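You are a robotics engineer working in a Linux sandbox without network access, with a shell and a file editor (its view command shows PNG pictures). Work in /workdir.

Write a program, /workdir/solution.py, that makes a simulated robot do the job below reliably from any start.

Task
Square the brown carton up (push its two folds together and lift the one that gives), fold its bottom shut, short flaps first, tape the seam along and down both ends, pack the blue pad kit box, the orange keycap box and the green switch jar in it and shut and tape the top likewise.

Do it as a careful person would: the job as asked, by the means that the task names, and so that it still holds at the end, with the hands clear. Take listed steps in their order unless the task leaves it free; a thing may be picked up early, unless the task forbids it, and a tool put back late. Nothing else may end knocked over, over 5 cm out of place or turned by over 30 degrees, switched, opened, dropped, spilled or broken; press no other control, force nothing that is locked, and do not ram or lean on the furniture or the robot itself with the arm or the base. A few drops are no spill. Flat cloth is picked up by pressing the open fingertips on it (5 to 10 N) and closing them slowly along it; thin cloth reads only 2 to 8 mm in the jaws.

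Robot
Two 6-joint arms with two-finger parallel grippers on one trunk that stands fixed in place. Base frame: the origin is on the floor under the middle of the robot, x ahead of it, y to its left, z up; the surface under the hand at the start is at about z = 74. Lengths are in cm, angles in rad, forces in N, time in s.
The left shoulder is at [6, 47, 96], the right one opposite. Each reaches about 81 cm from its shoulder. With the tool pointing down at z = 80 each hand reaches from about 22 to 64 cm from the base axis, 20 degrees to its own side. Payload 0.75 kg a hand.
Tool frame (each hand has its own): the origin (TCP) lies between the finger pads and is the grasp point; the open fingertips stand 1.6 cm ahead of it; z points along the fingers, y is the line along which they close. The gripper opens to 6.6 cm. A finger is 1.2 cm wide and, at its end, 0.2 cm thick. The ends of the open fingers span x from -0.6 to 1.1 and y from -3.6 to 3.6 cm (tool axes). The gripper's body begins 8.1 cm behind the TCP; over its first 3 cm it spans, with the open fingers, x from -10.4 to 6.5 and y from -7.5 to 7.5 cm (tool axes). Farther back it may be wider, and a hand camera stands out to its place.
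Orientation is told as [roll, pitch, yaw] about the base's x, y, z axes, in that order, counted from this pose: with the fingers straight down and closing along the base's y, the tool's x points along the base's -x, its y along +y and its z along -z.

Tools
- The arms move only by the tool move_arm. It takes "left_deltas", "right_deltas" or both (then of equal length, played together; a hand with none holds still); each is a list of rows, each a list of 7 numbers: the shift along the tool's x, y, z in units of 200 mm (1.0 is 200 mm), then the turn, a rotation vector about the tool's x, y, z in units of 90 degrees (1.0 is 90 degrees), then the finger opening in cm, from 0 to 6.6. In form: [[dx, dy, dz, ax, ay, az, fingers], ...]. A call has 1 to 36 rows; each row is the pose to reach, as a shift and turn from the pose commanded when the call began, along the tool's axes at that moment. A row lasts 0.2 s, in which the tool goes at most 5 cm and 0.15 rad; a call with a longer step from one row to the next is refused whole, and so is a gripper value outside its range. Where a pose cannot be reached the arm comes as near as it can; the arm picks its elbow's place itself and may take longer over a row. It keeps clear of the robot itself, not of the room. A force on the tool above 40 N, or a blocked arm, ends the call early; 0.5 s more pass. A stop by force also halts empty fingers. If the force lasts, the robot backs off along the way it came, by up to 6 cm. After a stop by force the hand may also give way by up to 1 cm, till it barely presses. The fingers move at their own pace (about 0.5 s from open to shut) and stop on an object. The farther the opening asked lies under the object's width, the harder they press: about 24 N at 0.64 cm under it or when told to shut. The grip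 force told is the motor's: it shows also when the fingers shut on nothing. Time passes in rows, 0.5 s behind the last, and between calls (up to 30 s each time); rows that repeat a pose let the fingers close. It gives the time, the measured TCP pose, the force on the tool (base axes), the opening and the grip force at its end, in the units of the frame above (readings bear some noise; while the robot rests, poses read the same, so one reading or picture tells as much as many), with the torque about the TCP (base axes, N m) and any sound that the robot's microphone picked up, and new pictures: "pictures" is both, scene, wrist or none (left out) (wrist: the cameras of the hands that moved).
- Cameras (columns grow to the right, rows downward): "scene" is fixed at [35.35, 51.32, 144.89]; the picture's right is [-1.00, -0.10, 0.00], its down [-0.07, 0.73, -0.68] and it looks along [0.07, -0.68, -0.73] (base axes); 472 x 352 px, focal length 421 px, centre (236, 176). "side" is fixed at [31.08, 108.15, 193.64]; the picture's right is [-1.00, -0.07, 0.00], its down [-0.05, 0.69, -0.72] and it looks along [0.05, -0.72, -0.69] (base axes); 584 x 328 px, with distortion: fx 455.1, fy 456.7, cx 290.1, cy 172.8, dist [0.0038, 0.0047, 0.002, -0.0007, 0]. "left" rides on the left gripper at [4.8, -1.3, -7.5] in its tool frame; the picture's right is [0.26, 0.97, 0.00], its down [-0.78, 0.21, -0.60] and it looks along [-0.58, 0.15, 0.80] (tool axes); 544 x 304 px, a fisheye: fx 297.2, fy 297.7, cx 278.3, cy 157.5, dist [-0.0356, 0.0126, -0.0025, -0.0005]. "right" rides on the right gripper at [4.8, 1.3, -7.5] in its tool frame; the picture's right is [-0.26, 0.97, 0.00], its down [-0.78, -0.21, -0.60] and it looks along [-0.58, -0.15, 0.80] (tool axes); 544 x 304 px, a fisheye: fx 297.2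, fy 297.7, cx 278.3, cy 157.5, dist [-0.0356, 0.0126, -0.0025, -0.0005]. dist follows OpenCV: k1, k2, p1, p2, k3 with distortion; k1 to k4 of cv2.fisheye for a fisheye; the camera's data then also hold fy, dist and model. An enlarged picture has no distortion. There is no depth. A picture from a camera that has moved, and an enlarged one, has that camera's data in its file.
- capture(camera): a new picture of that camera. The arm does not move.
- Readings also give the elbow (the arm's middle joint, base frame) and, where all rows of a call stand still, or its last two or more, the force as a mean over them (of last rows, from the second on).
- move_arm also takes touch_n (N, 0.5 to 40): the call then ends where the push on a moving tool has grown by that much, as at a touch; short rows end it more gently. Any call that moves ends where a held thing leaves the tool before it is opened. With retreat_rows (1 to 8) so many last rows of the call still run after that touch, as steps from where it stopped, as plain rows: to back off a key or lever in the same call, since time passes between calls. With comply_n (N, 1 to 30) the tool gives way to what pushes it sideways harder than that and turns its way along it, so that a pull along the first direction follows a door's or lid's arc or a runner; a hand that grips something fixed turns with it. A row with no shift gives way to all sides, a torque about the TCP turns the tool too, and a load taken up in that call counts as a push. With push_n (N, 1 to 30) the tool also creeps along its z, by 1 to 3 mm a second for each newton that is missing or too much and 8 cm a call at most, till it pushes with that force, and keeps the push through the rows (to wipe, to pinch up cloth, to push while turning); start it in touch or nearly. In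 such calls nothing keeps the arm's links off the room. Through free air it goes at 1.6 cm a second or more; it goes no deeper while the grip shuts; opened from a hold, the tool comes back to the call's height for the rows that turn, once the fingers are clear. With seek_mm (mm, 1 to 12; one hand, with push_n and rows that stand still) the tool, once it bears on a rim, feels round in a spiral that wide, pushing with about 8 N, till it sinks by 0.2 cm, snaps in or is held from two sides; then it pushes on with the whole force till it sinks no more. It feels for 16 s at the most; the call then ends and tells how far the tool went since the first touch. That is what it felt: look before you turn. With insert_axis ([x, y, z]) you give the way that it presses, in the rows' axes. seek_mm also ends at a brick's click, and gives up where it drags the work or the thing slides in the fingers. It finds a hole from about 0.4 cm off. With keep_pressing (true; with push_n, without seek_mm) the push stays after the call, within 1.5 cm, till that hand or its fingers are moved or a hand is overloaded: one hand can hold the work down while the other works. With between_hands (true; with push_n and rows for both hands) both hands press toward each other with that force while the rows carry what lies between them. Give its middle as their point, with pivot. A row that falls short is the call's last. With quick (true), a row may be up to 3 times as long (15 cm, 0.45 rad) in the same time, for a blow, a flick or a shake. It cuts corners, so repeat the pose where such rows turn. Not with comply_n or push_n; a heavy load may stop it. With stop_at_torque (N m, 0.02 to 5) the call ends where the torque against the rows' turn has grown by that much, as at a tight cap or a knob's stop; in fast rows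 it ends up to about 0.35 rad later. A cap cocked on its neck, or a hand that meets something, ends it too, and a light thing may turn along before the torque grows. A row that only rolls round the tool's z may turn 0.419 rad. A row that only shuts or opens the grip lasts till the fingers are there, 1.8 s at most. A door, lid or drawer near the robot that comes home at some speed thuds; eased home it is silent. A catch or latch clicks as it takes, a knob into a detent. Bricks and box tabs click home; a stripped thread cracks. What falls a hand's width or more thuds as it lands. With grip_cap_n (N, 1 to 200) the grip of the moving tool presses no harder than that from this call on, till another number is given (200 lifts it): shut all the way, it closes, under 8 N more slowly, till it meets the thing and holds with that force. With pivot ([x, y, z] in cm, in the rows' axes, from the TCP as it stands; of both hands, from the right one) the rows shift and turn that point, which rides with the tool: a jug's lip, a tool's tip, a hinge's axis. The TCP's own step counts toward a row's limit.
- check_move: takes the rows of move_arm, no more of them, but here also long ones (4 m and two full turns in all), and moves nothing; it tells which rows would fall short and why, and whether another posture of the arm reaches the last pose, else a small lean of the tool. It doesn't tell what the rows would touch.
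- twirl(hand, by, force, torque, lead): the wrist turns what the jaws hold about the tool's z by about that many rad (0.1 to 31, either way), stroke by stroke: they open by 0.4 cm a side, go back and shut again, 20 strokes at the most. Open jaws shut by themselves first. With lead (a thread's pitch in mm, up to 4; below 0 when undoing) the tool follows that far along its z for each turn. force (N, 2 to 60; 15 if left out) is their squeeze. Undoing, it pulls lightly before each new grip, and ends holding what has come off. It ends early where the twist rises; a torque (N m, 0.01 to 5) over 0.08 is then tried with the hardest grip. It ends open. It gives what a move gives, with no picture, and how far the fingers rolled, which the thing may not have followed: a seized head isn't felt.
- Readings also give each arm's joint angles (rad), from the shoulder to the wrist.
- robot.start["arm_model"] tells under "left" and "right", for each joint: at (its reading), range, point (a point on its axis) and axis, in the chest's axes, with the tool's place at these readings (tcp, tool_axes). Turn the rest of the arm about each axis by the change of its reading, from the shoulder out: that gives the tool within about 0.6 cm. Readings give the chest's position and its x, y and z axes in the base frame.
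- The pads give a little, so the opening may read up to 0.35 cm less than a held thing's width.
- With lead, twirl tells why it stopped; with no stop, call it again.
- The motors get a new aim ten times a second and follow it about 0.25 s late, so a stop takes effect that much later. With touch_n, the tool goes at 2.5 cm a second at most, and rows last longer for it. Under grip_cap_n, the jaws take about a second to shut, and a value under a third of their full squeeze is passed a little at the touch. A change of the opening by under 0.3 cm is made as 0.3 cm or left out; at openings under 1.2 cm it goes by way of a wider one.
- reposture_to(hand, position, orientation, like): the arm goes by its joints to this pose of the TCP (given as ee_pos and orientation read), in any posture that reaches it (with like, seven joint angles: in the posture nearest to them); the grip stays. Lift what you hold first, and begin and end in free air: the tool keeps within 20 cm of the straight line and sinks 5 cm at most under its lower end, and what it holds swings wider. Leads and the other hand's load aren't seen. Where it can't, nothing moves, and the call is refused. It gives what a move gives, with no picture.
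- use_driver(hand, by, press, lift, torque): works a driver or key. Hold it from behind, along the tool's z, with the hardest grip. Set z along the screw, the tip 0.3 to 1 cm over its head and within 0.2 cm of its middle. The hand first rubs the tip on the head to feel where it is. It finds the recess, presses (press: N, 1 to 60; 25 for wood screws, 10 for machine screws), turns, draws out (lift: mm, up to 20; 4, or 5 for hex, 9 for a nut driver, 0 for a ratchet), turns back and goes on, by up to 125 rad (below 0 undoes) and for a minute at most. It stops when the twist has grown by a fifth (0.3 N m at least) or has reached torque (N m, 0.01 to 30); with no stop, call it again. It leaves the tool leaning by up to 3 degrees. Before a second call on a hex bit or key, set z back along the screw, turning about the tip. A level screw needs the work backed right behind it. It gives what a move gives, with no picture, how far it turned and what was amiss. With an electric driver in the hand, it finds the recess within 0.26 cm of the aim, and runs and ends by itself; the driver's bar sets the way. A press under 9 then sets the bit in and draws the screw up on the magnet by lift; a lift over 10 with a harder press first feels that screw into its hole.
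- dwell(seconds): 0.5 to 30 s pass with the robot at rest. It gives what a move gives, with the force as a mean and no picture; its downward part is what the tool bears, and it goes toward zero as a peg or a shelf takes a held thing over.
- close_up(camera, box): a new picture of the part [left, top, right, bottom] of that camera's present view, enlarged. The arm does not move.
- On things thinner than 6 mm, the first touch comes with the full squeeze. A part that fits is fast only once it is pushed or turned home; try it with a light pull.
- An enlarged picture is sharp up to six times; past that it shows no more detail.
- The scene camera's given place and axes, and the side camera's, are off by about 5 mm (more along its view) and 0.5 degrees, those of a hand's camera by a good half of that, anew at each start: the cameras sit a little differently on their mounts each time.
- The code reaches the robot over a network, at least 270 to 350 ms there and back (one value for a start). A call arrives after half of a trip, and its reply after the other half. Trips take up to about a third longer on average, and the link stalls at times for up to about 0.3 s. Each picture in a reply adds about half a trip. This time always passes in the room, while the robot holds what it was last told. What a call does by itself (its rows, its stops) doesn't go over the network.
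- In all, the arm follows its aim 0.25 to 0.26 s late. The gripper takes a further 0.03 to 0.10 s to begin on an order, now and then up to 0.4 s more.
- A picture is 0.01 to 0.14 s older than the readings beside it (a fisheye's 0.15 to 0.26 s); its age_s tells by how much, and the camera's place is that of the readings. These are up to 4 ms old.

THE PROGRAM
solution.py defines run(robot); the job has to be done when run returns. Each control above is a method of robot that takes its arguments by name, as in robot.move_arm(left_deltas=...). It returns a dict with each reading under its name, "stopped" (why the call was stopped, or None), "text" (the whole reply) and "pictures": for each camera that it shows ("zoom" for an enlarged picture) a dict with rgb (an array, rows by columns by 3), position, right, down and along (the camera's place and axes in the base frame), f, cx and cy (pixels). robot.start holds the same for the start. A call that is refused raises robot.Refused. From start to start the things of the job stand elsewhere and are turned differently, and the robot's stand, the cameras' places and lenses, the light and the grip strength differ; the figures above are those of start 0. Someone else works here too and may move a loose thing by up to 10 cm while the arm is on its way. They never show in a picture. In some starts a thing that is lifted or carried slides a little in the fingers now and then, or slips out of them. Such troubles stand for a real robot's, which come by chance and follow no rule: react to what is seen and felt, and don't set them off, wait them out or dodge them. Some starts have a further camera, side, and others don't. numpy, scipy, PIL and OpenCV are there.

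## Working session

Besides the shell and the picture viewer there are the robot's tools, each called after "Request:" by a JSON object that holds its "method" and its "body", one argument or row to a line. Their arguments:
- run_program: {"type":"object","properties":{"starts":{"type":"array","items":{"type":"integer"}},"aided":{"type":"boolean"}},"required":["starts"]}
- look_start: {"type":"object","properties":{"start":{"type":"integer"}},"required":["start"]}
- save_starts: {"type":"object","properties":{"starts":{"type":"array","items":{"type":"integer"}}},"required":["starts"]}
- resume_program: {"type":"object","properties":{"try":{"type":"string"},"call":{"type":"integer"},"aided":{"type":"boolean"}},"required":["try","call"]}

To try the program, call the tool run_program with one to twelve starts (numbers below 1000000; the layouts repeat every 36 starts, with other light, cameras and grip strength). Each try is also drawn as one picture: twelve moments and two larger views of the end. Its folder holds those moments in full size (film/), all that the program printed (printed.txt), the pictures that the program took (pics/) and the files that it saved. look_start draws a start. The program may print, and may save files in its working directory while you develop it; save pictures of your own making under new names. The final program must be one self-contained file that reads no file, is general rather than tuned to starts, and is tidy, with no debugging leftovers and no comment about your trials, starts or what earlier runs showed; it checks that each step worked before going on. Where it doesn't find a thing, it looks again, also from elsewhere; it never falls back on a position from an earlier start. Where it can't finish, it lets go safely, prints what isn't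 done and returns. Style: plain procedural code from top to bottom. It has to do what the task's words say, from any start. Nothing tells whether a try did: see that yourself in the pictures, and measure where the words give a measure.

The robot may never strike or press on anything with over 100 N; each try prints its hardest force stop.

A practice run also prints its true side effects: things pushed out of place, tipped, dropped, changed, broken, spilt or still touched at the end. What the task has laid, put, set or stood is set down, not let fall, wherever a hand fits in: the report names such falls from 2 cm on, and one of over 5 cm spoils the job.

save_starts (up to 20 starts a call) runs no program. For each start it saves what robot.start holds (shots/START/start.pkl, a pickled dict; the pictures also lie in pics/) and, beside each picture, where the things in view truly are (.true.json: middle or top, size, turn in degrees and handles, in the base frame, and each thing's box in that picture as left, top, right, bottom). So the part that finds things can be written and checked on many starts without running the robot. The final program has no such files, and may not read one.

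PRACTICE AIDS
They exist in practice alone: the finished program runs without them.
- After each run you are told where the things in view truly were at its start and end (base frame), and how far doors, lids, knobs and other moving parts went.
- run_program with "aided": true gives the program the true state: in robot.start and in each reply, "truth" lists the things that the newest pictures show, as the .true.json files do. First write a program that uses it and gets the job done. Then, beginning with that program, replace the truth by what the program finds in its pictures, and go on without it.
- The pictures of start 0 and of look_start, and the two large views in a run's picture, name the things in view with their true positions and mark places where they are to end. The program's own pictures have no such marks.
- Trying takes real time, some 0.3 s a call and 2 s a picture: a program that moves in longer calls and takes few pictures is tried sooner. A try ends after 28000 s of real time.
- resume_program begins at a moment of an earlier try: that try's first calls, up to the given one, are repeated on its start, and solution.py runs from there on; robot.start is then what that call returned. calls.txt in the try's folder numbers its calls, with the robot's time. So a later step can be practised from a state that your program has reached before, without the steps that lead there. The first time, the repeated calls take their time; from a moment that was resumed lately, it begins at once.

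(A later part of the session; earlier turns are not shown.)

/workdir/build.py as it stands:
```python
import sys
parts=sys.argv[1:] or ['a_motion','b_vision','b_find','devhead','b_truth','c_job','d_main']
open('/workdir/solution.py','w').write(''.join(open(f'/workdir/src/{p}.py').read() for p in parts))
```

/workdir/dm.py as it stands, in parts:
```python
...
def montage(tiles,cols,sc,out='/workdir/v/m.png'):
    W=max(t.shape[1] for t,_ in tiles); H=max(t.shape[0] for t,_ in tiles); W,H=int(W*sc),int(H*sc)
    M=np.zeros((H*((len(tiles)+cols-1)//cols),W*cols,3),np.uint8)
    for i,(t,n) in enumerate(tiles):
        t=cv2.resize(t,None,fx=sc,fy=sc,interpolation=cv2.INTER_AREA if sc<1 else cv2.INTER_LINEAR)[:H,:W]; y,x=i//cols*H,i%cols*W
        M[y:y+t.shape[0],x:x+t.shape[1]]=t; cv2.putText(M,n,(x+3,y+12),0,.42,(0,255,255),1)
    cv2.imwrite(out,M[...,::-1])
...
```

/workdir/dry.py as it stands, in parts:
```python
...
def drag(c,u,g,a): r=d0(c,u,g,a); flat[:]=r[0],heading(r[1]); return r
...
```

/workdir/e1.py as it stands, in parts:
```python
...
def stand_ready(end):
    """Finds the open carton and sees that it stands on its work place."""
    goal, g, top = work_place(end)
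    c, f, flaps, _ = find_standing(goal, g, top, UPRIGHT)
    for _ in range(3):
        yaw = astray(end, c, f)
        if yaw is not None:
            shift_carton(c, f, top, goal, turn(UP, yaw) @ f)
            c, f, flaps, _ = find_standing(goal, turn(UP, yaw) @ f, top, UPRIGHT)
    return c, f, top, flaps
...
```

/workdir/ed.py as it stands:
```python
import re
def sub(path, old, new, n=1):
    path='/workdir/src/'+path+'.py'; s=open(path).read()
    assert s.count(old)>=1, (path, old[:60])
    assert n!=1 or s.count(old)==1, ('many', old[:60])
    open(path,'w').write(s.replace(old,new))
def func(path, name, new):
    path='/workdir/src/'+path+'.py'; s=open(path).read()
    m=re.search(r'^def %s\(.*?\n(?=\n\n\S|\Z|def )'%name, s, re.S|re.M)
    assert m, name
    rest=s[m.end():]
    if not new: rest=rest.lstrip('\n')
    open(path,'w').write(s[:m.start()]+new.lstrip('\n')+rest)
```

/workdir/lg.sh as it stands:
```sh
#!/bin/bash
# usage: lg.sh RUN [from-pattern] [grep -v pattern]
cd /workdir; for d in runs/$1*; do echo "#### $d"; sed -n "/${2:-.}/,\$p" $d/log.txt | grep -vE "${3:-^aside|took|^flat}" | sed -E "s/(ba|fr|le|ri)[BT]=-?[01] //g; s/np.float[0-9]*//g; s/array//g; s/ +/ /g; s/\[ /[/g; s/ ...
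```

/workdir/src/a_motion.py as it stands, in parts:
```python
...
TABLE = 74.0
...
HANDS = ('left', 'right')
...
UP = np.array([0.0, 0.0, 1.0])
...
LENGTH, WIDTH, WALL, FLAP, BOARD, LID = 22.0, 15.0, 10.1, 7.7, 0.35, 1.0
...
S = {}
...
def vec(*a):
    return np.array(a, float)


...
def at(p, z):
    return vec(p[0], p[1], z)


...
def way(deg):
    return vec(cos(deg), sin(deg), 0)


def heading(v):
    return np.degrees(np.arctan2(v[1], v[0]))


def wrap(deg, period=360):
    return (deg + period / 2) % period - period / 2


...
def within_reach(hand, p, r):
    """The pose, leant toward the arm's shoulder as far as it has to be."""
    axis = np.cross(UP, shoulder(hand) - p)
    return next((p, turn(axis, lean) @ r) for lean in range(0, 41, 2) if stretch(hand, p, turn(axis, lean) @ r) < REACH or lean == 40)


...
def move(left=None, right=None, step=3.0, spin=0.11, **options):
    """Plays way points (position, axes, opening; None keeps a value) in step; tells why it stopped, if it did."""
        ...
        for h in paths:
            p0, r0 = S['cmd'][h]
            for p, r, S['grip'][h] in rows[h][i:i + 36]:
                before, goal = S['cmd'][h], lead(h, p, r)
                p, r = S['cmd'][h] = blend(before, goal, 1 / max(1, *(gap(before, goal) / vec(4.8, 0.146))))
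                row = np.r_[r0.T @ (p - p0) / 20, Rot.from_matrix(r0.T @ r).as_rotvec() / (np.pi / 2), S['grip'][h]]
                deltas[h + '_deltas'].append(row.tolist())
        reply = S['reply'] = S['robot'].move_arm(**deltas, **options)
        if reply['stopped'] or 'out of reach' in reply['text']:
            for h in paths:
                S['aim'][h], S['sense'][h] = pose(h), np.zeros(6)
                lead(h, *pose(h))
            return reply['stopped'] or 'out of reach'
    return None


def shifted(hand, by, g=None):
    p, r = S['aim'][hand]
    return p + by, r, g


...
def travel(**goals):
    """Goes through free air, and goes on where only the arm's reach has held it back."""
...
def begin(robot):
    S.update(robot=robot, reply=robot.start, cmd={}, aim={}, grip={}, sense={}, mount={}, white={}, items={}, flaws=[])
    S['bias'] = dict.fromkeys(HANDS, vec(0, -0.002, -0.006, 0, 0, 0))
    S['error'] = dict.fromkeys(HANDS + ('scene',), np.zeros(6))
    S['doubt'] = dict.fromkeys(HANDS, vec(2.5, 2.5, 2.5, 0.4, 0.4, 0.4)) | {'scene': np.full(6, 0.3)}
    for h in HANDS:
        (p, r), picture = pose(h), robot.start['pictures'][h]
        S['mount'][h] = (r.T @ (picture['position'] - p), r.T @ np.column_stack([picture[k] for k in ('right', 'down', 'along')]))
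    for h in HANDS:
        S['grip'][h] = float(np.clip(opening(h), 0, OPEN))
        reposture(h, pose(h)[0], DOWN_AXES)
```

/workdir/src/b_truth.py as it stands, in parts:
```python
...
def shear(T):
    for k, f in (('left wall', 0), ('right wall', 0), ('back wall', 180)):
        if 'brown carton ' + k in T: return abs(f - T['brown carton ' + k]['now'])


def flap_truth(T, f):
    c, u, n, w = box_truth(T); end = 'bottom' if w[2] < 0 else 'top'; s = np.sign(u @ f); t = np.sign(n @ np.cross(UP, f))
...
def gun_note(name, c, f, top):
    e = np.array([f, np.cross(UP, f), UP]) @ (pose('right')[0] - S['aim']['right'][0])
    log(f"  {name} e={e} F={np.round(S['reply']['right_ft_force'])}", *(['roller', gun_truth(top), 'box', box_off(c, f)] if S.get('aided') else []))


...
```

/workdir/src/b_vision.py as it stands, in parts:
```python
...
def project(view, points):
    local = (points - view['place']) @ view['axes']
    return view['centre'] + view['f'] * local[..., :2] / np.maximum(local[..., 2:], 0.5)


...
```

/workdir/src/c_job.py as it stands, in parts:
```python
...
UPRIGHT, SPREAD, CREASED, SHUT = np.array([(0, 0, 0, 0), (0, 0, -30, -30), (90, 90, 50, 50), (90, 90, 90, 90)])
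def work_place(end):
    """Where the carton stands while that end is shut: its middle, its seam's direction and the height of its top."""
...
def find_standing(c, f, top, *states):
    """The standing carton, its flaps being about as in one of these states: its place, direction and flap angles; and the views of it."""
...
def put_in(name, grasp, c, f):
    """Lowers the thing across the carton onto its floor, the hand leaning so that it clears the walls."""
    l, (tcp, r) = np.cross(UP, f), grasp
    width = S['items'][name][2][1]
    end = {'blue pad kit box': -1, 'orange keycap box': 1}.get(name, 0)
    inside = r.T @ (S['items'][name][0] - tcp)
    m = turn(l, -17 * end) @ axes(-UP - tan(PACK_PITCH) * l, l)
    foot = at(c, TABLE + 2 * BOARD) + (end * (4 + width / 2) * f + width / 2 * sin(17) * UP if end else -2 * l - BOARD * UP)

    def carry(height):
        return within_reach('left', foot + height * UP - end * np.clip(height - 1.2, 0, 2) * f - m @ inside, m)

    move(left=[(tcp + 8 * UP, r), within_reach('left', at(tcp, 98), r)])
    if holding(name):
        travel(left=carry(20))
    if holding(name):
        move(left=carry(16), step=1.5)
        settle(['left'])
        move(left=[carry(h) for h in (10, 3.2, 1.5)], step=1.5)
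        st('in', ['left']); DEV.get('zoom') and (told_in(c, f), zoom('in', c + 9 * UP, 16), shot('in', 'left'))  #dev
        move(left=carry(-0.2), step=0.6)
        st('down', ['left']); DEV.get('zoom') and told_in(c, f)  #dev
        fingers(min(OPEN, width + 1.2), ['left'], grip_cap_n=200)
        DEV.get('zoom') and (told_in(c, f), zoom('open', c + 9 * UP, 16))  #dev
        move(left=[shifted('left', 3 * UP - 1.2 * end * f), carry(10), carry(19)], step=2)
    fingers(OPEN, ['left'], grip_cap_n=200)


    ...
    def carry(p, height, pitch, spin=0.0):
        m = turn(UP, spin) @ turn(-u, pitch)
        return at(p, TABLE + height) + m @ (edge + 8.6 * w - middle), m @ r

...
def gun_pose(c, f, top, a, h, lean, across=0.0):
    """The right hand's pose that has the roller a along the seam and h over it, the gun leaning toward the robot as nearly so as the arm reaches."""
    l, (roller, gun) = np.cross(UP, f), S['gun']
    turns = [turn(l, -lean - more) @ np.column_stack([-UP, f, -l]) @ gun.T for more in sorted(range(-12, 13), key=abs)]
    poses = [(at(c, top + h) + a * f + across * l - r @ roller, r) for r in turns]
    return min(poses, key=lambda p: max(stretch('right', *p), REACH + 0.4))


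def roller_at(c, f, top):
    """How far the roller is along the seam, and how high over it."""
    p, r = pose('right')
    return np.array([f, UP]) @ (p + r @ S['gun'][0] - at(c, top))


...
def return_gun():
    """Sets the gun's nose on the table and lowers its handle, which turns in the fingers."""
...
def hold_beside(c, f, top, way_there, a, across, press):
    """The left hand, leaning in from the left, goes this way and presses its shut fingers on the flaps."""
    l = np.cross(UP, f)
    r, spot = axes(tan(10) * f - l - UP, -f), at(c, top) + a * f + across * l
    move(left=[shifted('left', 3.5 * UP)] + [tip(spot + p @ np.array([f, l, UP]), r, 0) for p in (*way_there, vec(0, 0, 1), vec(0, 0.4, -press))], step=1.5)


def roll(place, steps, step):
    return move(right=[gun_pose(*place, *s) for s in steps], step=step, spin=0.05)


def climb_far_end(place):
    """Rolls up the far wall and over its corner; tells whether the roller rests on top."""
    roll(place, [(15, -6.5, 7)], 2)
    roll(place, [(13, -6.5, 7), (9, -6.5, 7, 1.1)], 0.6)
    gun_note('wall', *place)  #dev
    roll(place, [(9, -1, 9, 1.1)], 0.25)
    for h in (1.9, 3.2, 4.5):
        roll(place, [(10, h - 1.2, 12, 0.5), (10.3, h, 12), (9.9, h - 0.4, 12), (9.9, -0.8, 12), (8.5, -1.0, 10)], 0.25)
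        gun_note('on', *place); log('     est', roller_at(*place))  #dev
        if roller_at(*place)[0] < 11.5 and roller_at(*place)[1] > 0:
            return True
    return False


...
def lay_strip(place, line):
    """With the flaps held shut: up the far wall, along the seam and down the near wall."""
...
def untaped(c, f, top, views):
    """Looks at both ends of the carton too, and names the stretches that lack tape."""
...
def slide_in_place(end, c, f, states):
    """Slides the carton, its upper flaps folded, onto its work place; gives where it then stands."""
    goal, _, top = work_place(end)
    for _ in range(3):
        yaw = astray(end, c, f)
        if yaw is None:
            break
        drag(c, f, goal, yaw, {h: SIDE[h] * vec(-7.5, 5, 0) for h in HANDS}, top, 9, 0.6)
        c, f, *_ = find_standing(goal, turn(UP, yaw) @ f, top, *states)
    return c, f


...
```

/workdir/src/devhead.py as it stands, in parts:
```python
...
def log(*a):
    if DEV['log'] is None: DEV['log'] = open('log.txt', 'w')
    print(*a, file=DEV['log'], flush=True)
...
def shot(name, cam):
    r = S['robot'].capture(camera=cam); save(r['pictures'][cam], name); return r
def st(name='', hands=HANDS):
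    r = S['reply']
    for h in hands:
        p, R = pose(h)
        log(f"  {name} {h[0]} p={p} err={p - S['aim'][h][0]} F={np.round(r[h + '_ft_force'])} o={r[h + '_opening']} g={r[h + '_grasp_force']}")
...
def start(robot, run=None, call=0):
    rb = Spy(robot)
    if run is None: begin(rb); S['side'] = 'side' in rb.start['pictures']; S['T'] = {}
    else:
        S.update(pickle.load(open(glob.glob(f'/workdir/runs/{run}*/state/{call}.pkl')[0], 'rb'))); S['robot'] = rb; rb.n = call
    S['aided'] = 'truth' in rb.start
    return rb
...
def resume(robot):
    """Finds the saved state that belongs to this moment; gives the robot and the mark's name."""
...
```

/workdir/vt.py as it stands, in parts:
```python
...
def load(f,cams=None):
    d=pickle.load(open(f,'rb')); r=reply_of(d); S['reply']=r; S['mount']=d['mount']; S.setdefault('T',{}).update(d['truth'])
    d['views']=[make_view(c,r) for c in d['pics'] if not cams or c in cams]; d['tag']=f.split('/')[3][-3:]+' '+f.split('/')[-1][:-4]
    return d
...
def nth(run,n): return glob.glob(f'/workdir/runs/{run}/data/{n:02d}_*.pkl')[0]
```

```bash
cd /workdir; for d in runs/07[01]*; do stat -c '%n %w %y' $d/log.txt | cut -c1-110; done; ./lg.sh '07[01]' . 'TEXT|^ *err|gun' ; tail -30 /tmp/top.log
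```

```text
runs/070_start120/log.txt 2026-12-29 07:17:48.470939415 +0000 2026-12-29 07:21:31.350929405 +0000
runs/071_start112/log.txt 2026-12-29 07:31:09.506903441 +0000 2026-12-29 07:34:49.078306216 +0000
#### runs/070_start120
resumed 069_start120 == hover call 464 t=744
 wall e=[2.2 -0.8 -0.4] F=[16 5 -2] roller [12.5 -0.1 -7.9 -0.3 11.2] box [0.5 0.1 0.3]
 on e=[1.5 -0.5 0 ] F=[15 7 0] roller [12.5 -0.7 -1.8 -0.6 17.2] box [0.5 0.1 0.3]
 est [10.9 -1 ]
 on e=[0.1 0 3.1] F=[6 3 12] roller [9.4 0.5 1 -2.4 11.8] box [0.5 0.1 0.3]
 est [9.7 2.1]
 #1 front [9.2 0.4 1.5 -1.8 12 ] share 0.55 err [0 -0.1 0.4 0.6 0.2]
 along e=[0.5 -0.2 3 ] F=[6 4 13] roller [4 0.2 1 -2.6 12.3] box [0.5 0.1 0.3]
 along e=[0.5 -0.1 2.8] F=[5 5 12] roller [-8.8 0.2 1 -1.1 11.6] box [0.4 -0.2 0.3]
 near e=[-1.6 -0.1 -0.6] F=[-8 11 -8] roller [-12.6 0.2 -5.5 -2.5 66 ] box [0.6 -0.2 0.3]
 near e=[-1.3 -0.1 -0.6] F=[-7 10 -7] roller [-12.7 1.1 -6 -1.8 64.7] box [0.7 -0.2 0.3]
 near e=[-1.4 -0.1 -0.5] F=[-9 9 -8] roller [-12.6 -1.2 -5.9 -1.8 64.7] box [0.7 -0.1 0.3]
 #2 standing [34.7 -3.2 -15.9 88.2 90 90 90 90 ] share 0.86
 marks 0.69 21 21 21 21 | 84 79 78 77 76 76 77 75 73 71 69 67 64 61 57 52 47 41 60 82 81 80 79 79 | 0 0 0 0
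missing ['near end']
== closed call 537 t=922
placed? [-0.3 2.8] -2
 press l p=[29 3.9 93.6] err=[-0.1 -0.1 0.8] F=[1 0 13] o=0.0 g=21.3
 press r p=[40.5 -10.4 93.7] err=[0 0.3 1.2] F=[0 0 14] o=0.0 g=21.3
 dragged l p=[29.2 1.1 93.6] err=[0 -0.1 0.8] F=[-5 12 6] o=0.0 g=21.3
 dragged r p=[41.2 -12.8 93.7] err=[0.1 0.4 1.1] F=[4 7 7] o=0.0 g=21.2
 #4 standing [35.1 -5.8 -13.3 88.3 90 90 90 90 ] share 0.88
placed? [0.1 0.2] 1
#### runs/071_start112
resumed 069_start112 == hover call 460 t=723
 wall e=[1.8 -0.4 -0.9] F=[15 6 -3] roller [12.8 0.1 -7.7 0.2 11.2] box [0.1 0.1 0 ]
 on e=[1.3 -0.2 -0.4] F=[12 7 -0] roller [12.8 -0.1 -1.7 -1.6 16.8] box [0.1 0.1 0 ]
 est [10.6 -1.3]
 on e=[0.4 -0.1 2.4] F=[6 4 10] roller [10.9 1.2 1 -4.5 13.7] box [0.1 0.1 0 ]
 est [9.9 1.4]
 #1 front [9.9 0.8 1.3 -0.8 12.7] share 0.35 err [-1.2 -0.5 0.3 3.8 -1.5]
 along e=[0.6 -0.1 2.3] F=[6 2 10] roller [7.1 1.2 1.1 -6.9 19.2] box [0.1 0.1 0 ]
 along e=[0 0.1 2.5] F=[3 3 10] roller [-6.5 1.2 1.1 -7.4 16.8] box [0.2 0.4 0 ]
 near e=[-2.5 -0.5 -0.9] F=[-11 11 -7] roller [-12.7 -0.7 -7 -1.8 63.6] box [1.2 0.9 3.6]
 near e=[-2.2 -0.4 -1 ] F=[-9 12 -7] roller [-12.6 0.1 -7.3 -0.4 62.9] box [1.2 0.9 3.6]
 near e=[-2.1 -0.3 -0.8] F=[-10 10 -8] roller [-12.6 -2.5 -7.1 0.3 62.8] box [1.2 0.9 3.6]
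 #2 standing [36.9 -4.5 -16.3 87 90 90 90 90 ] share 0.78
 marks 0.83 21 22 22 2 | 80 78 79 79 80 81 82 75 68 66 63 61 58 55 51 46 41 36 31 25 49 76 76 75 | 73 78 80 75
missing ['far end']
== closed call 534 t=904
placed? [0.9 1 ] -1
    3 root      20   0       0      0      0 S   0.0   0.0   0:00.00 pool_work+
    4 root       0 -20       0      0      0 I   0.0   0.0   0:00.00 kworker/R+
07:31:45
top - 07:31:45 up  5:27,  0 users,  load average: 0.00, 0.00, 0.05
 6646 root      20   0       0      0      0 I   4.9   0.0   0:00.13 kworker/1+
 7020 agent     20   0    8484   5532   3276 R   4.9   0.1   0:00.01 top
    1 root      10 -10   67648  14892   9976 S   0.0   0.4   2:29.60 process_a+
    2 root      20   0       0      0      0 S   0.0   0.0   0:00.01 kthreadd
    3 root      20   0       0      0      0 S   0.0   0.0   0:00.00 pool_work+
07:32:45
top - 07:32:45 up  5:28,  0 users,  load average: 0.06, 0.02, 0.05
 1181 root      20   0   42564  28612   5548 S   4.9   0.7   3:34.23 python3.13
    1 root      10 -10   67648  14916   9976 S   0.0   0.4   2:29.86 process_a+
    2 root      20   0       0      0      0 S   0.0   0.0   0:00.01 kthreadd
    3 root      20   0       0      0      0 S   0.0   0.0   0:00.00 pool_work+
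    4 root       0 -20       0      0      0 I   0.0   0.0   0:00.00 kworker/R+
07:33:45
top - 07:33:45 up  5:29,  0 users,  load average: 0.07, 0.03, 0.05
    1 root      10 -10   67648  14916   9976 S   0.0   0.4   2:30.13 process_a+
    2 root      20   0       0      0      0 S   0.0   0.0   0:00.01 kthreadd
    3 root      20   0       0      0      0 S   0.0   0.0   0:00.00 pool_work+
    4 root       0 -20       0      0      0 I   0.0   0.0   0:00.00 kworker/R+
    5 root       0 -20       0      0      0 I   0.0   0.0   0:00.00 kworker/R+
07:34:45
top - 07:34:46 up  5:30,  0 users,  load average: 0.10, 0.04, 0.05
    1 root      10 -10   68128  15416   9976 S   0.0   0.4   2:30.42 process_a+
    2 root      20   0       0      0      0 S   0.0   0.0   0:00.01 kthreadd
    3 root      20   0       0      0      0 S   0.0   0.0   0:00.00 pool_work+
    4 root       0 -20       0      0      0 I   0.0   0.0   0:00.00 kworker/R+
    5 root       0 -20       0      0      0 I   0.0   0.0   0:00.00 kworker/R+
```

```bash
cd /workdir; pkill -f "top -bn1"; pkill -f "sleep 60"; export OMP_NUM_THREADS=1 OPENBLAS_NUM_THREADS=1; for r in 070 071; do grep -E "TEXT|^  (wall|on|along|near)|gun" runs/$r*/log.txt | sed -E 's/ e=.*//; s/  TEXT //; s/heard: //; s/np.float64//g' | paste -sd';' ; done; python3 - <<'E'
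from vt import *
T=[]
for run in ('070_start120','071_start112'):
    d=pickle.load(open(nth(run,3),'rb'))
    T+=[(d['pics'][c]['rgb'],run+c) for c in HANDS]
montage(T,2,1.2)
E
```

```text
  wall;469 rip, rip;470 rip, rip;  on;473 rip;474 rip;  on;482 rip, rip;  along;486 rip, rip, rip;  along;489 rip;  near;  near;  near;512 snap;  #1 gun (array([ 48.6, -53. ]), 10) err [-0.1 -0. ] -4
  wall;465 rip;466 rip, rip;  on;469 rip;  on;478 rip;  along;482 rip, rip, rip, rip;  along;485 rip, rip;  near;492 snap, rip, rip;  near;498 rip, rip;  near;508 snap;  #1 gun (array([ 58. , -61.7]), -5) err [-0.3 -0.2] -2
```

View /workdir/v/m.png

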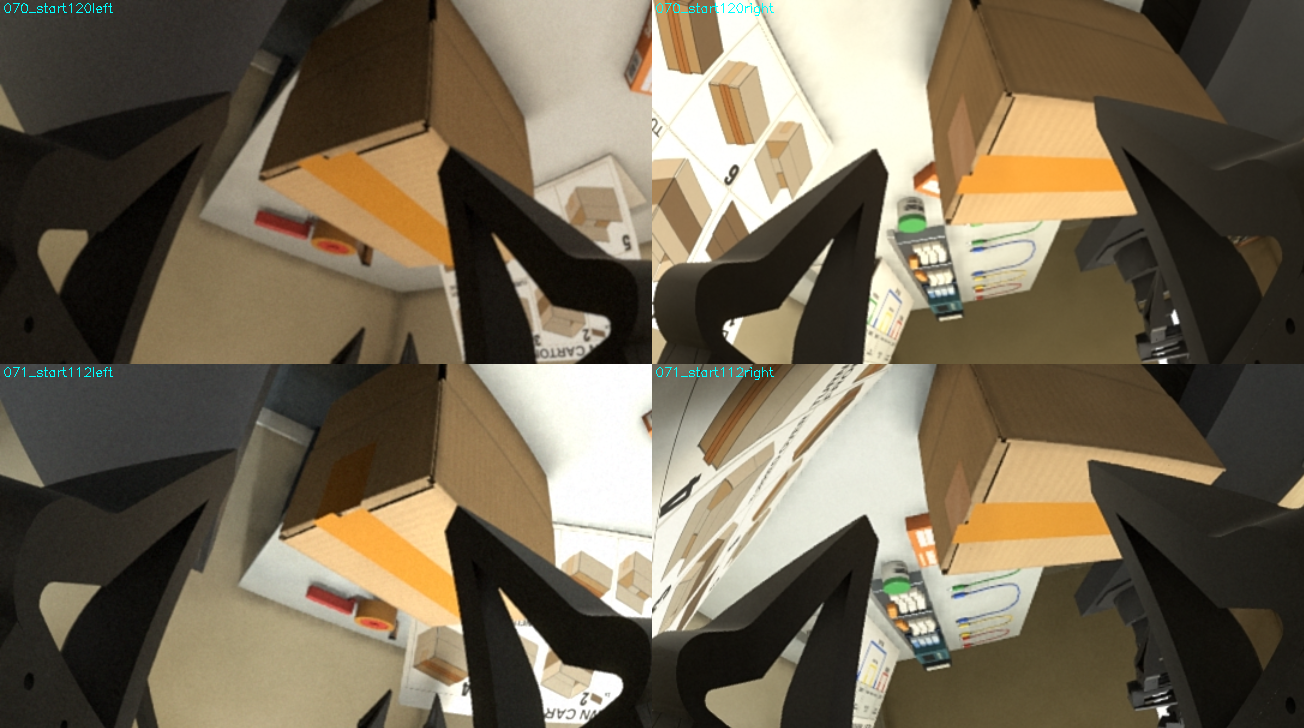

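```bash
cd /workdir; cat > src/t_x.py <<'E'


def press_near_end(place):
    roll(place, [(-11.5, -0.5, 12), (-14.5, 2, 16)], 0.25)
    roll(place, [(-14.5, 2, 35), (-14.5, 2, 70)], 0.7)
    hold_beside(*place, [vec(0, 0, 3)], 2, 0, 2.2)
    st('hold', ['left'])
    for a, lean, down, across in ((-9.6, 70, 1, -0.6), (-9.6, 62, 0, -0.6), (-9.6, 80, 0, -0.6), (-8.3, 70, 0, -0.6), (-7, 70, 0, -0.6), (-11, 70, 0, -0.6), (-9.6, 70, 0, -0.6)):
        h0, h1 = (-4.5, 1)[::-1 if down else 1]
        h0, h1 = (-0.5, -6) if down else (-4.5, 1)
        log('stroke', a, lean, down)
        roll(place, [(-14, h0, lean, across)], 1)
        roll(place, [(a, h0, lean, across)], 0.4)
        gun_note('near', *place)
        roll(place, [(a, h1, lean, across)], 0.3)
        gun_note('  to', *place)
        roll(place, [(-14, h1, lean, across)], 1)
    roll(place, [(-14, 9, 50)], 1)


def run(robot):
    robot, name = resume(robot)
    x = S['carton']; c, f = at(x, TABLE), way(x[2]); end = 'bottom' if x[8] < 45 else 'top'; top = work_place(end)[2]; l = np.cross(UP, f)
    place = (c, f, top)
    lay_strip(place, place)
    shot('x', 'left')
E
python3 build.py a_motion b_vision b_find devhead b_truth c_job t_x
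```

```text
(no output)
```

Request:
{"method": "resume_program", "body": {
  "try": "069_start120",
  "call": 464,
  "aided": true
}}

```text
start 120: the program ran to its end; ended at 919 s after 85 calls; force stops 0; side effects: carton back bottom is still touched; tape gun is still touched; picture: runs/072_start120/film.png
truly, at the start (base frame, cm): brown carton middle [43.1, -11.8, 74.2], turned -73.0 degrees; blue pad kit box middle [31.2, 10.4, 75.9], turned -75.0 degrees; brown carton inside top [38.8, -13.1, 81.8], turned -73.0 degrees; orange keycap box middle [42.0, 14.3, 75.3], turned -89.0 degrees; green switch jar middle [55.4, 6.4, 76.2], turned -58.0 degrees; brown carton back bottom flap middle [38.9, -28.7, 75.1], turned to 0.0 degrees (shut 90.0, open 0.0); brown carton back wall middle [47.4, -26.2, 75.1], turned to 178.0 degrees (shut 90.0, open 0.0); brown carton right bottom flap middle [40.3, -32.0, 74.4], turned to -0.0 degrees (shut 90.0, open 0.0); brown carton right wall middle [48.4, -29.6, 74.4], turned to 2.0 degrees (shut 90.0, open 0.0); brown carton front bottom flap middle [34.6, -14.4, 74.2], turned to 0.0 degrees (shut 90.0, open 0.0); brown carton back top flap middle [55.9, -23.6, 75.1], turned to 0.0 degrees (shut 90.0, open 0.0); brown carton left wall middle [42.1, -8.5, 74.8], turned to 2.0 degrees (shut 90.0, open 0.0); brown carton left top flap middle [50.2, -6.0, 74.8], turned to 0.0 degrees (shut 90.0, open 0.0); brown carton left bottom flap middle [34.0, -10.9, 74.8], turned to 0.0 degrees (shut 90.0, open 0.0); green plug middle [43.4, 38.5, 74.5], turned -90.0 degrees; brown carton front top flap middle [51.6, -9.3, 74.2], turned to 0.0 degrees (shut 90.0, open 0.0)
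truly, at the end (base frame, cm): brown carton middle [38.2, 1.4, 86.6], turned 166.0 degrees; blue pad kit box middle [32.0, 25.9, 75.9], turned 43.0 degrees; brown carton inside top [36.3, -6.0, 91.1], turned 166.0 degrees; orange keycap box middle [47.2, 21.8, 75.3], turned -46.0 degrees; green switch jar middle [54.9, 27.3, 76.3], turned -30.0 degrees; brown carton front bottom flap middle [37.2, -2.3, 91.7], turned to 90.1 degrees (shut 90.0, open 0.0); brown carton back bottom flap middle [34.7, -9.6, 91.7], turned to 90.3 degrees (shut 90.0, open 0.0); brown carton left bottom flap middle [43.1, -7.6, 91.3], turned to 90.2 degrees (shut 90.0, open 0.0); brown carton right bottom flap middle [28.8, -4.2, 91.3], turned to 90.0 degrees (shut 90.0, open 0.0); red tape gun middle [13.2, -0.3, 113.2], turned -19.0 degrees; brown carton back wall middle [33.7, -13.3, 86.6], turned to 92.5 degrees (shut 90.0, open 0.0); brown carton left wall middle [46.8, -8.7, 86.6], turned to 87.5 degrees (shut 90.0, open 0.0); brown carton right wall middle [25.1, -3.1, 86.6], turned to 87.5 degrees (shut 90.0, open 0.0); brown carton front top flap middle [38.2, 1.4, 77.8], turned to 0.5 degrees (shut 90.0, open 0.0); brown carton back top flap middle [33.7, -13.3, 77.8], turned to 0.2 degrees (shut 90.0, open 0.0); brown carton left top flap middle [46.8, -8.7, 78.2], turned to 0.0 degrees (shut 90.0, open 0.0)
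truly, parts that move: brown carton back bottom flap turns from 90 (shut) to 0 (open) degrees: 0 at the start, 0 to 90.3 on the way, 90.3 at the end; brown carton back wall turns from 90 (shut) to 0 (open) degrees: 178 at the start, 92.5 to 178 on the way, 92.5 at the end; brown carton right bottom flap turns from 90 (shut) to 0 (open) degrees: -0 at the start, -0 to 90 on the way, 90 at the end; brown carton right wall turns from 90 (shut) to 0 (open) degrees: 2 at the start, 2 to 87.5 on the way, 87.5 at the end; brown carton front bottom flap turns from 90 (shut) to 0 (open) degrees: 0 at the start, 0 to 90.3 on the way, 90.1 at the end; brown carton back top flap turns from 90 (shut) to 0 (open) degrees: 0 at the start, 0 to 5.1 on the way, 0.2 at the end; brown carton left wall turns from 90 (shut) to 0 (open) degrees: 2 at the start, 2 to 87.5 on the way, 87.5 at the end; brown carton left top flap turns from 90 (shut) to 0 (open) degrees: 0 at the start, 0 to 0 on the way, 0 at the end
```

```bash
cd /workdir; ./lg.sh 072 'hold' 'XXX'
```

```text
#### runs/072_start120
 hold l p=[37 -5.4 93.7] err=[-0.2 -0.6 2.6] F=[-1 1 17] o=0.0 g=21.0
stroke -9.6 70 1
 near e=[-1.7 -0.2 -0.6] F=[-9 11 -6] roller [-12.7 0.3 -1.5 -3.1 66 ] box [0.6 -0.4 0.3]
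 to e=[-1.5 0 0 ] F=[-5 2 -0] roller [-12.5 0.6 -6.7 -3.1 65.4] box [0.6 -0.4 0.3]
stroke -9.6 62 0
 near e=[-1.5 -0.1 -0.5] F=[-8 10 -6] roller [-12.6 0.3 -5.7 -2.5 57.2] box [0.6 -0.4 0.3]
 to e=[-1.3 0 -0.5] F=[-3 2 -10] roller [-12.6 0.4 -0.5 -2.5 56.1] box [0.7 -0.4 0.3]
stroke -9.6 80 0
 near e=[-1.5 -0.1 -0.6] F=[-9 9 -10] roller [-12.9 0.4 -6.2 -3.5 73.9] box [0.7 -0.4 0.3]
 TEXT 512 heard: rip, rip
 to e=[-1.4 0 -0.7] F=[-3 1 -12] roller [-12.6 0.3 -0.6 -2.9 74.5] box [0.7 -0.4 0.3]
stroke -8.3 70 0
 near e=[-2.2 -0.1 -0.4] F=[-10 11 -6] roller [-12.7 0.4 -6.2 -3.6 62.8] box [0.9 -0.2 0.3]
 TEXT 520 heard: rip, rip
 to e=[-1.7 -0.1 -0.7] F=[-4 2 -10] roller [-12.6 0.2 -1.6 -2.8 60.4] box [0.9 -0.2 0.3]
stroke -7 70 0
 near e=[-2.2 -0.1 -0.4] F=[-10 10 -7] roller [-12.7 0 -7.2 -0.8 59.7] box [1.4 0.1 1.6]
 TEXT 528 heard: rip, rip
 to e=[-2 -0.1 -0.7] F=[-5 1 -11] roller [-12.6 -0.7 -2.2 1.1 58.5] box [1.4 0.1 1.6]
stroke -11 70 0
 near e=[-0.4 0 -0.6] F=[-5 10 -6] roller [-14.7 -1 -7.3 2.9 59.8] box [1.4 0.1 1.6]
 to e=[-0.4 0.2 -0.7] F=[0 1 -10] roller [-14.8 -1.1 -1.8 3 59.6] box [1.4 0.1 1.6]
stroke -9.6 70 0
 near e=[-0.5 0.1 -0.6] F=[-5 9 -7] roller [-13.4 -0.9 -7.4 2.3 59.8] box [1.4 0.1 1.6]
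 to e=[-0.4 0 -0.7] F=[0 0 -10] roller [-13.2 -1.1 -1.6 2.9 60.4] box [1.4 0.1 1.6]
 TEXT 548 heard: snap
```

```bash
cd /workdir; export OMP_NUM_THREADS=1 OPENBLAS_NUM_THREADS=1; cat > t32.py <<'E'
from vt import *
d=pickle.load(open('/workdir/shots/0/start.pkl','rb')); print([k for k in d if k not in ('pictures',)][:40])
T=[]
for cam in ('side','scene'):
    p=d['pictures'][cam]; v=dict(place=vec(*p['position']),axes=np.column_stack([p[k] for k in ('right','down','along')]),f=p['f'],centre=vec(p['cx'],p['cy'])-.5)
    im=cv2.resize((255*(p['rgb']/255)**.45).astype(np.uint8),None,fx=2,fy=2)
    for x,z,col in ((19.9,83.3,(0,255,0)),(17,83.3,(255,0,0))):
        for y in range(-60,61,6): cv2.circle(im,tuple(np.round(2*project(v,vec(x,y,z))+.5).astype(int)),2,col,-1)
    T.append((im[:,im.shape[1]//2-50:][:650,:520],cam))
montage(T,2,1)
E
python3 t32.py
```

```text
['stopped', 'text', 'clock', 'left_ee_pos', 'left_orientation', 'left_ft_force', 'left_torque', 'left_opening', 'left_grasp_force', 'left_joint angles', 'left_elbow', 'right_ee_pos', 'right_orientation', 'right_ft_force', 'right_torque', 'right_opening', 'right_grasp_force', 'right_joint angles', 'right_elbow', 'chest position', 'chest axes', 'arm_model']
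```

View /workdir/v/m.png

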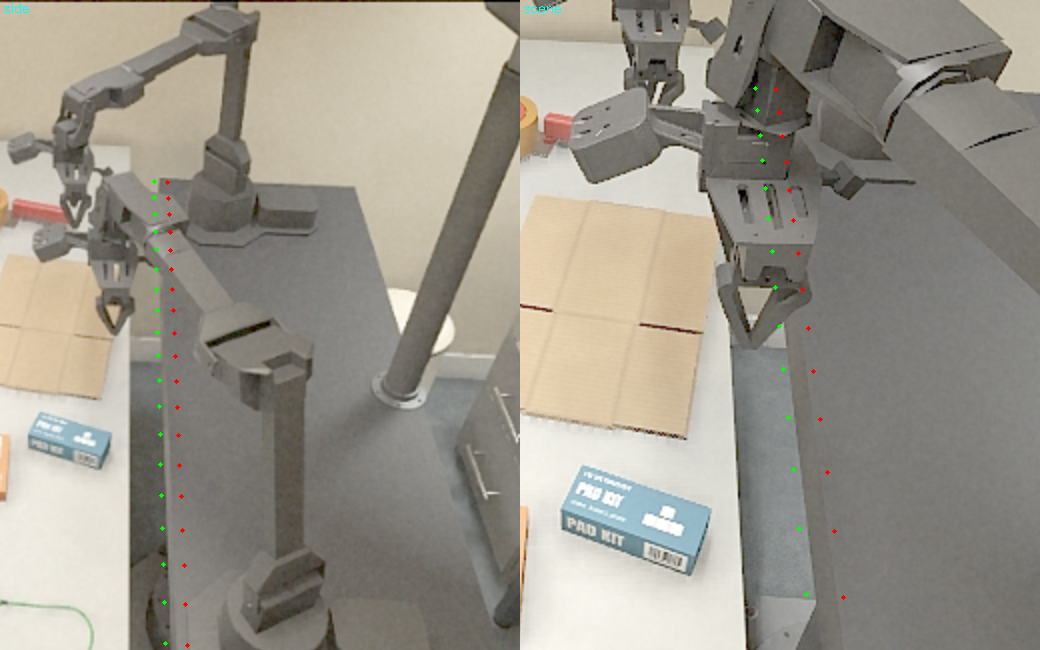

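```bash
cd /workdir; cat > e3.py <<'E'
from ed import *
sub('a_motion',"""        if reply['stopped'] or 'out of reach'""","""        S['rips'] += reply['text'].count(' rip')
        if reply['stopped'] or 'out of reach'""")
sub('a_motion',"items={}, flaws=[])","items={}, flaws=[], rips=0)")
sub('devhead',"    S['aided'] =","    S.setdefault('rips', 0)\n    S['aided'] =")
func('c_job','climb_far_end','''
def rub_wall(place, outside, lean, depth, strokes):
    """Rolls down and up a wall, harder and to either side until the tape is heard to run; gives the last stroke's station."""
    for a, across in strokes:
        roll(place, [(outside, -1.5, lean, across)], 1)
        roll(place, [(a, -1.5, lean, across)], 0.5)
        before = S['rips']
        roll(place, [(a, -depth, lean, across)], 0.3)
        gun_note('wall', *place); down = S['rips'] - before  #dev
        roll(place, [(a, -0.5, lean, across)], 0.3)
        log('     rips', a, across, down, S['rips'] - before - down)  #dev
        if S['rips'] - before > 2:
            break
    return a


def climb_far_end(place):
    """Tapes the far wall and rolls over its corner; tells whether the roller rests on top."""
    rub_wall(place, 14.5, 7, 5.8, [(8.7, 1.1), (8, 1.5), (7.6, 0.4), (7.2, 2.4)])
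    for h in (2.3, 3.4, 4.5):
        roll(place, [(10, h - 1.2, 12, 0.5), (10.3, h, 12), (9.9, h - 0.4, 12), (9.9, -0.8, 12), (8.5, -1.0, 10)], 0.25)
        gun_note('on', *place)  #dev
        if roller_at(*place)[0] < 11.5 and roller_at(*place)[1] > 0:
            return True
    return False
''')
func('c_job','press_near_end','''
def press_near_end(place):
    """Draws the tape over the near corner and, the gun laid back, rolls it onto the near wall."""
    roll(place, [(-13, -0.8, 10), (-15, 2.5, 16)], 0.25)
    roll(place, [(-15, 2.5, 35), (-15, 2.5, 76)], 0.7)
    hold_beside(*place, [vec(0, 0, 3)], 2, 0, 2)
    rub_wall(place, -14.3, 76, 3.8, [(-8.8, -0.4), (-8.3, -1.7), (-8, 0.9), (-7.2, -0.4), (-6.8, -2), (-6.5, 1.2)])
    roll(place, [(-9.3, 4, 76, -0.4), (-10, 7, 76)], 0.3)
    roll(place, [(-9, 9, 50)], 1)
''')
sub('c_job','''; gives the last stroke's station."""''','''."""''')
sub('c_job','''            break
    return a

''','''            break

''')
func('c_job','work_place','''
def work_place(end, nearest=35):
    """Where the carton stands while that end is shut: its middle, its seam's direction and the height of its top."""
    x = max(nearest, min(S['edge'] + 7.5, 36), S['edge'] + 5.5)
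    if end == 'bottom':
        return vec(x, -6 + 0.5 * (x - 35), TABLE), way(-14 - 1.7 * (x - 35)), TABLE + FLAP + WALL + BOARD
    return vec(x, -2.5, TABLE), way(-14 - 0.8 * (x - 35)), TABLE + WALL + 2 * BOARD + 0.1
''')
func('c_job','astray','''
def astray(c, f, goal, g):
    """By how many degrees the standing carton has to be turned, if it is not where it should be; else None."""
    yaw = wrap(heading(g) - heading(f))
    log('placed?', (c - goal)[:2], round(-yaw))  #dev
    return np.clip(yaw, -40, 40) if np.linalg.norm(c - goal) > 2 or abs(yaw) > 6 else None
''')
sub('c_job','''    goal, _, top = work_place(end)
    for _ in range(3):
        yaw = astray(end, c, f)
        if yaw is None:
            break
        drag(''','''    goal, g, top = work_place(end, 39 if end == 'top' else 35)
    for _ in range(3):
        yaw = astray(c, f, goal, g)
        if yaw is None:
            break
        drag(''')
sub('c_job','''    goal, _, top = work_place(end)
    for _ in range(3):
        yaw = astray(end, c, f)
''','''    goal, g, top = work_place(end)
    for _ in range(3):
        yaw = astray(c, f, goal, g)
''')
sub('c_job','''"""Slides the carton, its upper flaps folded, onto its work place; gives where it then stands."""''','''"""Slides the carton, its upper flaps folded, to where the gun has room at both its ends; gives where it then stands."""''')
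sub('c_job','''    def carry(height):
        return within_reach('left', foot + height * UP - end * np.clip(height - 1.2, 0, 2) * f - m @ inside, m)
''','''    def carry(height, inward=3.0):
        return within_reach('left', foot + height * UP - end * inward * f - m @ inside, m)
''')
sub('c_job','''        move(left=[carry(h) for h in (10, 3.2, 1.5)], step=1.5)
''','''        move(left=[carry(10), carry(3), carry(1.2), carry(1.2, 0)], step=1.2)
''')
sub('c_job',"move(left=carry(-0.2), step=0.6)","move(left=carry(-0.2, 0), step=0.6)")
sub('c_job',"shifted('left', 3 * UP - 1.2 * end * f), carry(10), carry(19)]","shifted('left', 3 * UP - 1.2 * end * f), carry(10, 2), carry(19, 2)]")
E
python3 e3.py; cat > src/t_x.py <<'E'


def run(robot):
    robot, name = resume(robot)
    x = S['carton']; c, f = at(x, TABLE), way(x[2]); end = 'bottom' if x[8] < 45 else 'top'; top = work_place(end)[2]; l = np.cross(UP, f)
    place = (c, f, top); p, r = gun_pose(*place, 15.5, 2.5, 18)
    lay_strip(place, place)
    move(left=[shifted('left', -4 * S['aim']['left'][1][:, 2]), shifted('left', 5 * l + 8 * UP)], step=1)
    a, h = roller_at(*place); rise = 3 * f if a > 11.5 else max(6.5 - h, 0) * UP
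    move(right=[shifted('right', rise), shifted('right', rise - 12 * l)], step=2)
    travel(right=(at(p - 26 * l - 3 * f, 106), r))
    return_gun()
    c, f, flaps, views = find_standing(c, f, top, SHUT, CREASED)
    log('missing', untaped(c, f, top, views))
E
python3 build.py; for n in 3 19 1; do python3 dry.py $n v | grep -E "^--|LIMIT|END|CRASH" | tail -12| cut -c1-150; done; python3 build.py a_motion b_vision b_find devhead b_truth c_job t_x
```

```text
-- spread | l d51.6 q3 0.07 q4 0.90..1.51 q5 0.66 | r d45.7 q3 0.10 q4 0.77..1.50 q5 1.26
-- packed | l d58.4 q3 0.44 q4 0.85..1.61 q5 2.59 | r d46.7 q3 0.08 q4 1.24..1.54 q5 1.20
-- packed | l d57.8 q3 0.14 q4 0.65..1.55 q5 0.89 | r d45.2 q3 0.08 q4 1.54..1.54 q5 0.33
-- packed | l d58.2 q3 0.24 q4 0.36..1.54 q5 0.93 | r d45.2 q3 0.08 q4 1.54..1.54 q5 0.33
-- shorts | l d50.0 q3 0.56 q4 0.63..1.54 q5 0.87 | r d58.2 q3 0.51 q4 1.09..1.61 q5 0.75
-- longs | l d48.2 q3 1.23 q4 0.72..1.54 q5 0.73 | r d45.2 q3 1.91 q4 0.25..1.54 q5 0.98
  LIMIT 450 right [5] [ 39.  -57.1 100.6] [-0.26, -0.03, 1.79, -0.07, 1.39, -3.0] 42.4
-- hover | l d57.2 q3 0.80 q4 0.85..1.71 q5 1.57 | r d55.0 q3 0.50 q4 0.54..1.55 q5 3.00
-- taped | l d51.5 q3 1.05 q4 0.60..0.93 q5 1.13 | r d58.3 q3 1.56 q4 0.72..1.46 q5 0.99
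  LIMIT 513 right [5] [ 37.8 -56.7 101.6] [-0.25, -0.07, 1.8, -0.07, 1.42, -3.0] 42.1
-- closed | l d53.6 q3 0.86 q4 0.65..1.56 q5 0.76 | r d54.6 q3 1.09 q4 0.51..1.55 q5 3.00
END []
-- closed | l d55.1 q3 0.77 q4 0.90..1.77 q5 0.64 | r d54.8 q3 1.03 q4 0.69..1.73 q5 2.87
-- flipped | l d50.6 q3 1.84 q4 0.92..1.57 q5 2.74 | r d55.5 q3 2.52 q4 1.10..1.68 q5 2.78
-- spread | l d54.1 q3 0.09 q4 0.97..1.54 q5 0.55 | r d47.5 q3 0.09 q4 0.79..1.51 q5 1.25
-- packed | l d58.4 q3 0.44 q4 0.61..1.56 q5 1.02 | r d48.4 q3 0.10 q4 1.26..1.55 q5 1.19
-- packed | l d58.3 q3 0.20 q4 0.73..1.56 q5 1.02 | r d46.4 q3 0.10 q4 1.55..1.55 q5 0.23
-- packed | l d58.5 q3 0.25 q4 0.34..1.56 q5 1.02 | r d46.4 q3 0.10 q4 1.55..1.55 q5 0.23
-- shorts | l d51.4 q3 0.50 q4 0.65..1.56 q5 1.04 | r d58.5 q3 0.56 q4 1.15..1.55 q5 0.72
-- longs | l d50.5 q3 1.13 q4 0.84..1.56 q5 0.60 | r d46.4 q3 1.80 q4 0.26..1.55 q5 0.98
-- hover | l d55.3 q3 0.80 q4 0.87..1.62 q5 1.61 | r d55.0 q3 0.50 q4 0.66..1.55 q5 2.88
-- taped | l d51.5 q3 1.05 q4 0.61..0.95 q5 1.08 | r d58.3 q3 1.56 q4 0.72..1.46 q5 0.99
-- closed | l d53.6 q3 0.86 q4 0.65..1.56 q5 0.75 | r d54.7 q3 1.09 q4 0.69..1.55 q5 2.87
END []
-- closed | l d54.6 q3 0.76 q4 0.80..1.76 q5 0.43 | r d54.1 q3 1.04 q4 0.65..1.73 q5 2.98
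-- flipped | l d48.4 q3 1.89 q4 0.83..1.55 q5 2.65 | r d54.0 q3 2.42 q4 1.06..1.64 q5 2.78
-- spread | l d51.9 q3 0.07 q4 0.91..1.52 q5 0.64 | r d46.0 q3 0.10 q4 0.77..1.50 q5 1.26
-- packed | l d58.4 q3 0.45 q4 0.39..1.61 q5 1.04 | r d47.0 q3 0.09 q4 1.24..1.54 q5 1.19
-- packed | l d58.1 q3 0.34 q4 0.66..1.55 q5 1.35 | r d45.4 q3 0.09 q4 1.54..1.54 q5 0.31
-- packed | l d58.4 q3 0.24 q4 0.73..1.55 q5 0.95 | r d45.4 q3 0.09 q4 1.54..1.54 q5 0.31
-- shorts | l d50.2 q3 0.55 q4 0.63..1.55 q5 0.90 | r d58.5 q3 0.51 q4 1.10..1.62 q5 0.75
-- longs | l d48.4 q3 1.21 q4 0.74..1.55 q5 0.71 | r d45.4 q3 1.89 q4 0.25..1.54 q5 0.98
-- hover | l d57.0 q3 0.80 q4 0.85..1.69 q5 1.57 | r d55.0 q3 0.50 q4 0.67..1.55 q5 2.98
-- taped | l d51.5 q3 1.05 q4 0.60..0.93 q5 1.13 | r d58.3 q3 1.56 q4 0.72..1.46 q5 0.99
-- closed | l d53.6 q3 0.86 q4 0.65..1.56 q5 0.75 | r d54.6 q3 1.09 q4 0.65..1.55 q5 2.98
END []
```

Request:
{"method": "resume_program", "body": {
  "try": "069_start112",
  "call": 460,
  "aided": true
}}

```text
start 112: the program ran to its end; ended at 963 s after 102 calls; force stops 0; side effects: none; picture: runs/073_start112/film.png
truly, at the start (base frame, cm): brown carton middle [48.6, -23.3, 74.2], turned -118.0 degrees; blue pad kit box middle [36.0, 4.7, 75.9], turned -84.0 degrees; brown carton inside top [44.7, -21.2, 81.8], turned -118.0 degrees; orange keycap box middle [46.4, 7.5, 75.3], turned -100.0 degrees; green switch jar middle [57.5, 4.5, 76.2], turned -88.0 degrees; brown carton back wall middle [41.5, -36.5, 75.1], turned to 178.0 degrees (shut 90.0, open 0.0); brown carton back bottom flap middle [33.7, -32.3, 75.1], turned to 0.0 degrees (shut 90.0, open 0.0); brown carton front bottom flap middle [40.8, -19.1, 74.2], turned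 to 0.0 degrees (shut 90.0, open 0.0); brown carton left wall middle [50.2, -20.2, 74.8], turned to 2.0 degrees (shut 90.0, open 0.0); brown carton left bottom flap middle [42.8, -16.2, 74.8], turned to 0.0 degrees (shut 90.0, open 0.0); brown carton right wall middle [39.8, -39.6, 74.4], turned to 2.0 degrees (shut 90.0, open 0.0); brown carton right bottom flap middle [32.3, -35.6, 74.4], turned to -0.0 degrees (shut 90.0, open 0.0); brown carton back top flap middle [49.3, -40.7, 75.1], turned to 0.0 degrees (shut 90.0, open 0.0); brown carton front top flap middle [56.4, -27.5, 74.2], turned to 0.0 degrees (shut 90.0, open 0.0); brown carton left top flap middle [57.7, -24.3, 74.8], turned to 0.0 degrees (shut 90.0, open 0.0); brown carton right top flap middle [47.3, -43.6, 74.4], turned to -0.0 degrees (shut 90.0, open 0.0)
truly, at the end (base frame, cm): brown carton middle [41.8, 2.2, 86.6], turned 165.0 degrees; blue pad kit box middle [38.5, 25.4, 75.9], turned 3.0 degrees; brown carton inside top [39.8, -5.2, 91.1], turned 165.0 degrees; orange keycap box middle [52.1, 20.8, 75.3], turned -89.0 degrees; green switch jar middle [59.3, 29.1, 76.3], turned -57.0 degrees; brown carton right bottom flap middle [32.3, -3.4, 91.2], turned to 91.1 degrees (shut 90.0, open 0.0); brown carton left bottom flap middle [46.7, -6.9, 91.3], turned to 90.3 degrees (shut 90.0, open 0.0); brown carton right wall middle [28.7, -2.3, 86.6], turned to 87.5 degrees (shut 90.0, open 0.0); brown carton left wall middle [50.3, -8.0, 86.6], turned to 87.5 degrees (shut 90.0, open 0.0); brown carton back bottom flap middle [38.2, -8.8, 91.7], turned to 90.1 degrees (shut 90.0, open 0.0); brown carton front bottom flap middle [40.8, -1.5, 91.7], turned to 90.3 degrees (shut 90.0, open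 0.0); brown carton back wall middle [37.3, -12.5, 86.6], turned to 92.5 degrees (shut 90.0, open 0.0); brown carton right top flap middle [28.7, -2.3, 78.2], turned to -0.0 degrees (shut 90.0, open 0.0); leaflet middle [67.3, -12.1, 87.3], turned -138.0 degrees; brown carton left top flap middle [50.2, -8.0, 78.2], turned to 1.4 degrees (shut 90.0, open 0.0); brown carton back top flap middle [37.3, -12.5, 77.8], turned to 0.0 degrees (shut 90.0, open 0.0)
truly, parts that move: brown carton back wall turns from 90 (shut) to 0 (open) degrees: 178 at the start, 92.5 to 178 on the way, 92.5 at the end; brown carton back bottom flap turns from 90 (shut) to 0 (open) degrees: 0 at the start, 0 to 90.4 on the way, 90.1 at the end; brown carton front bottom flap turns from 90 (shut) to 0 (open) degrees: 0 at the start, 0 to 90.4 on the way, 90.3 at the end; brown carton left wall turns from 90 (shut) to 0 (open) degrees: 2 at the start, 2 to 87.5 on the way, 87.5 at the end; brown carton left bottom flap turns from 90 (shut) to 0 (open) degrees: 0 at the start, 0 to 90.4 on the way, 90.3 at the end; brown carton right wall turns from 90 (shut) to 0 (open) degrees: 2 at the start, 2 to 87.5 on the way, 87.5 at the end; brown carton right bottom flap turns from 90 (shut) to 0 (open) degrees: -0 at the start, -0 to 91.2 on the way, 91.1 at the end; brown carton back top flap turns from 90 (shut) to 0 (open) degrees: 0 at the start, 0 to 4 on the way, 0 at the end
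```

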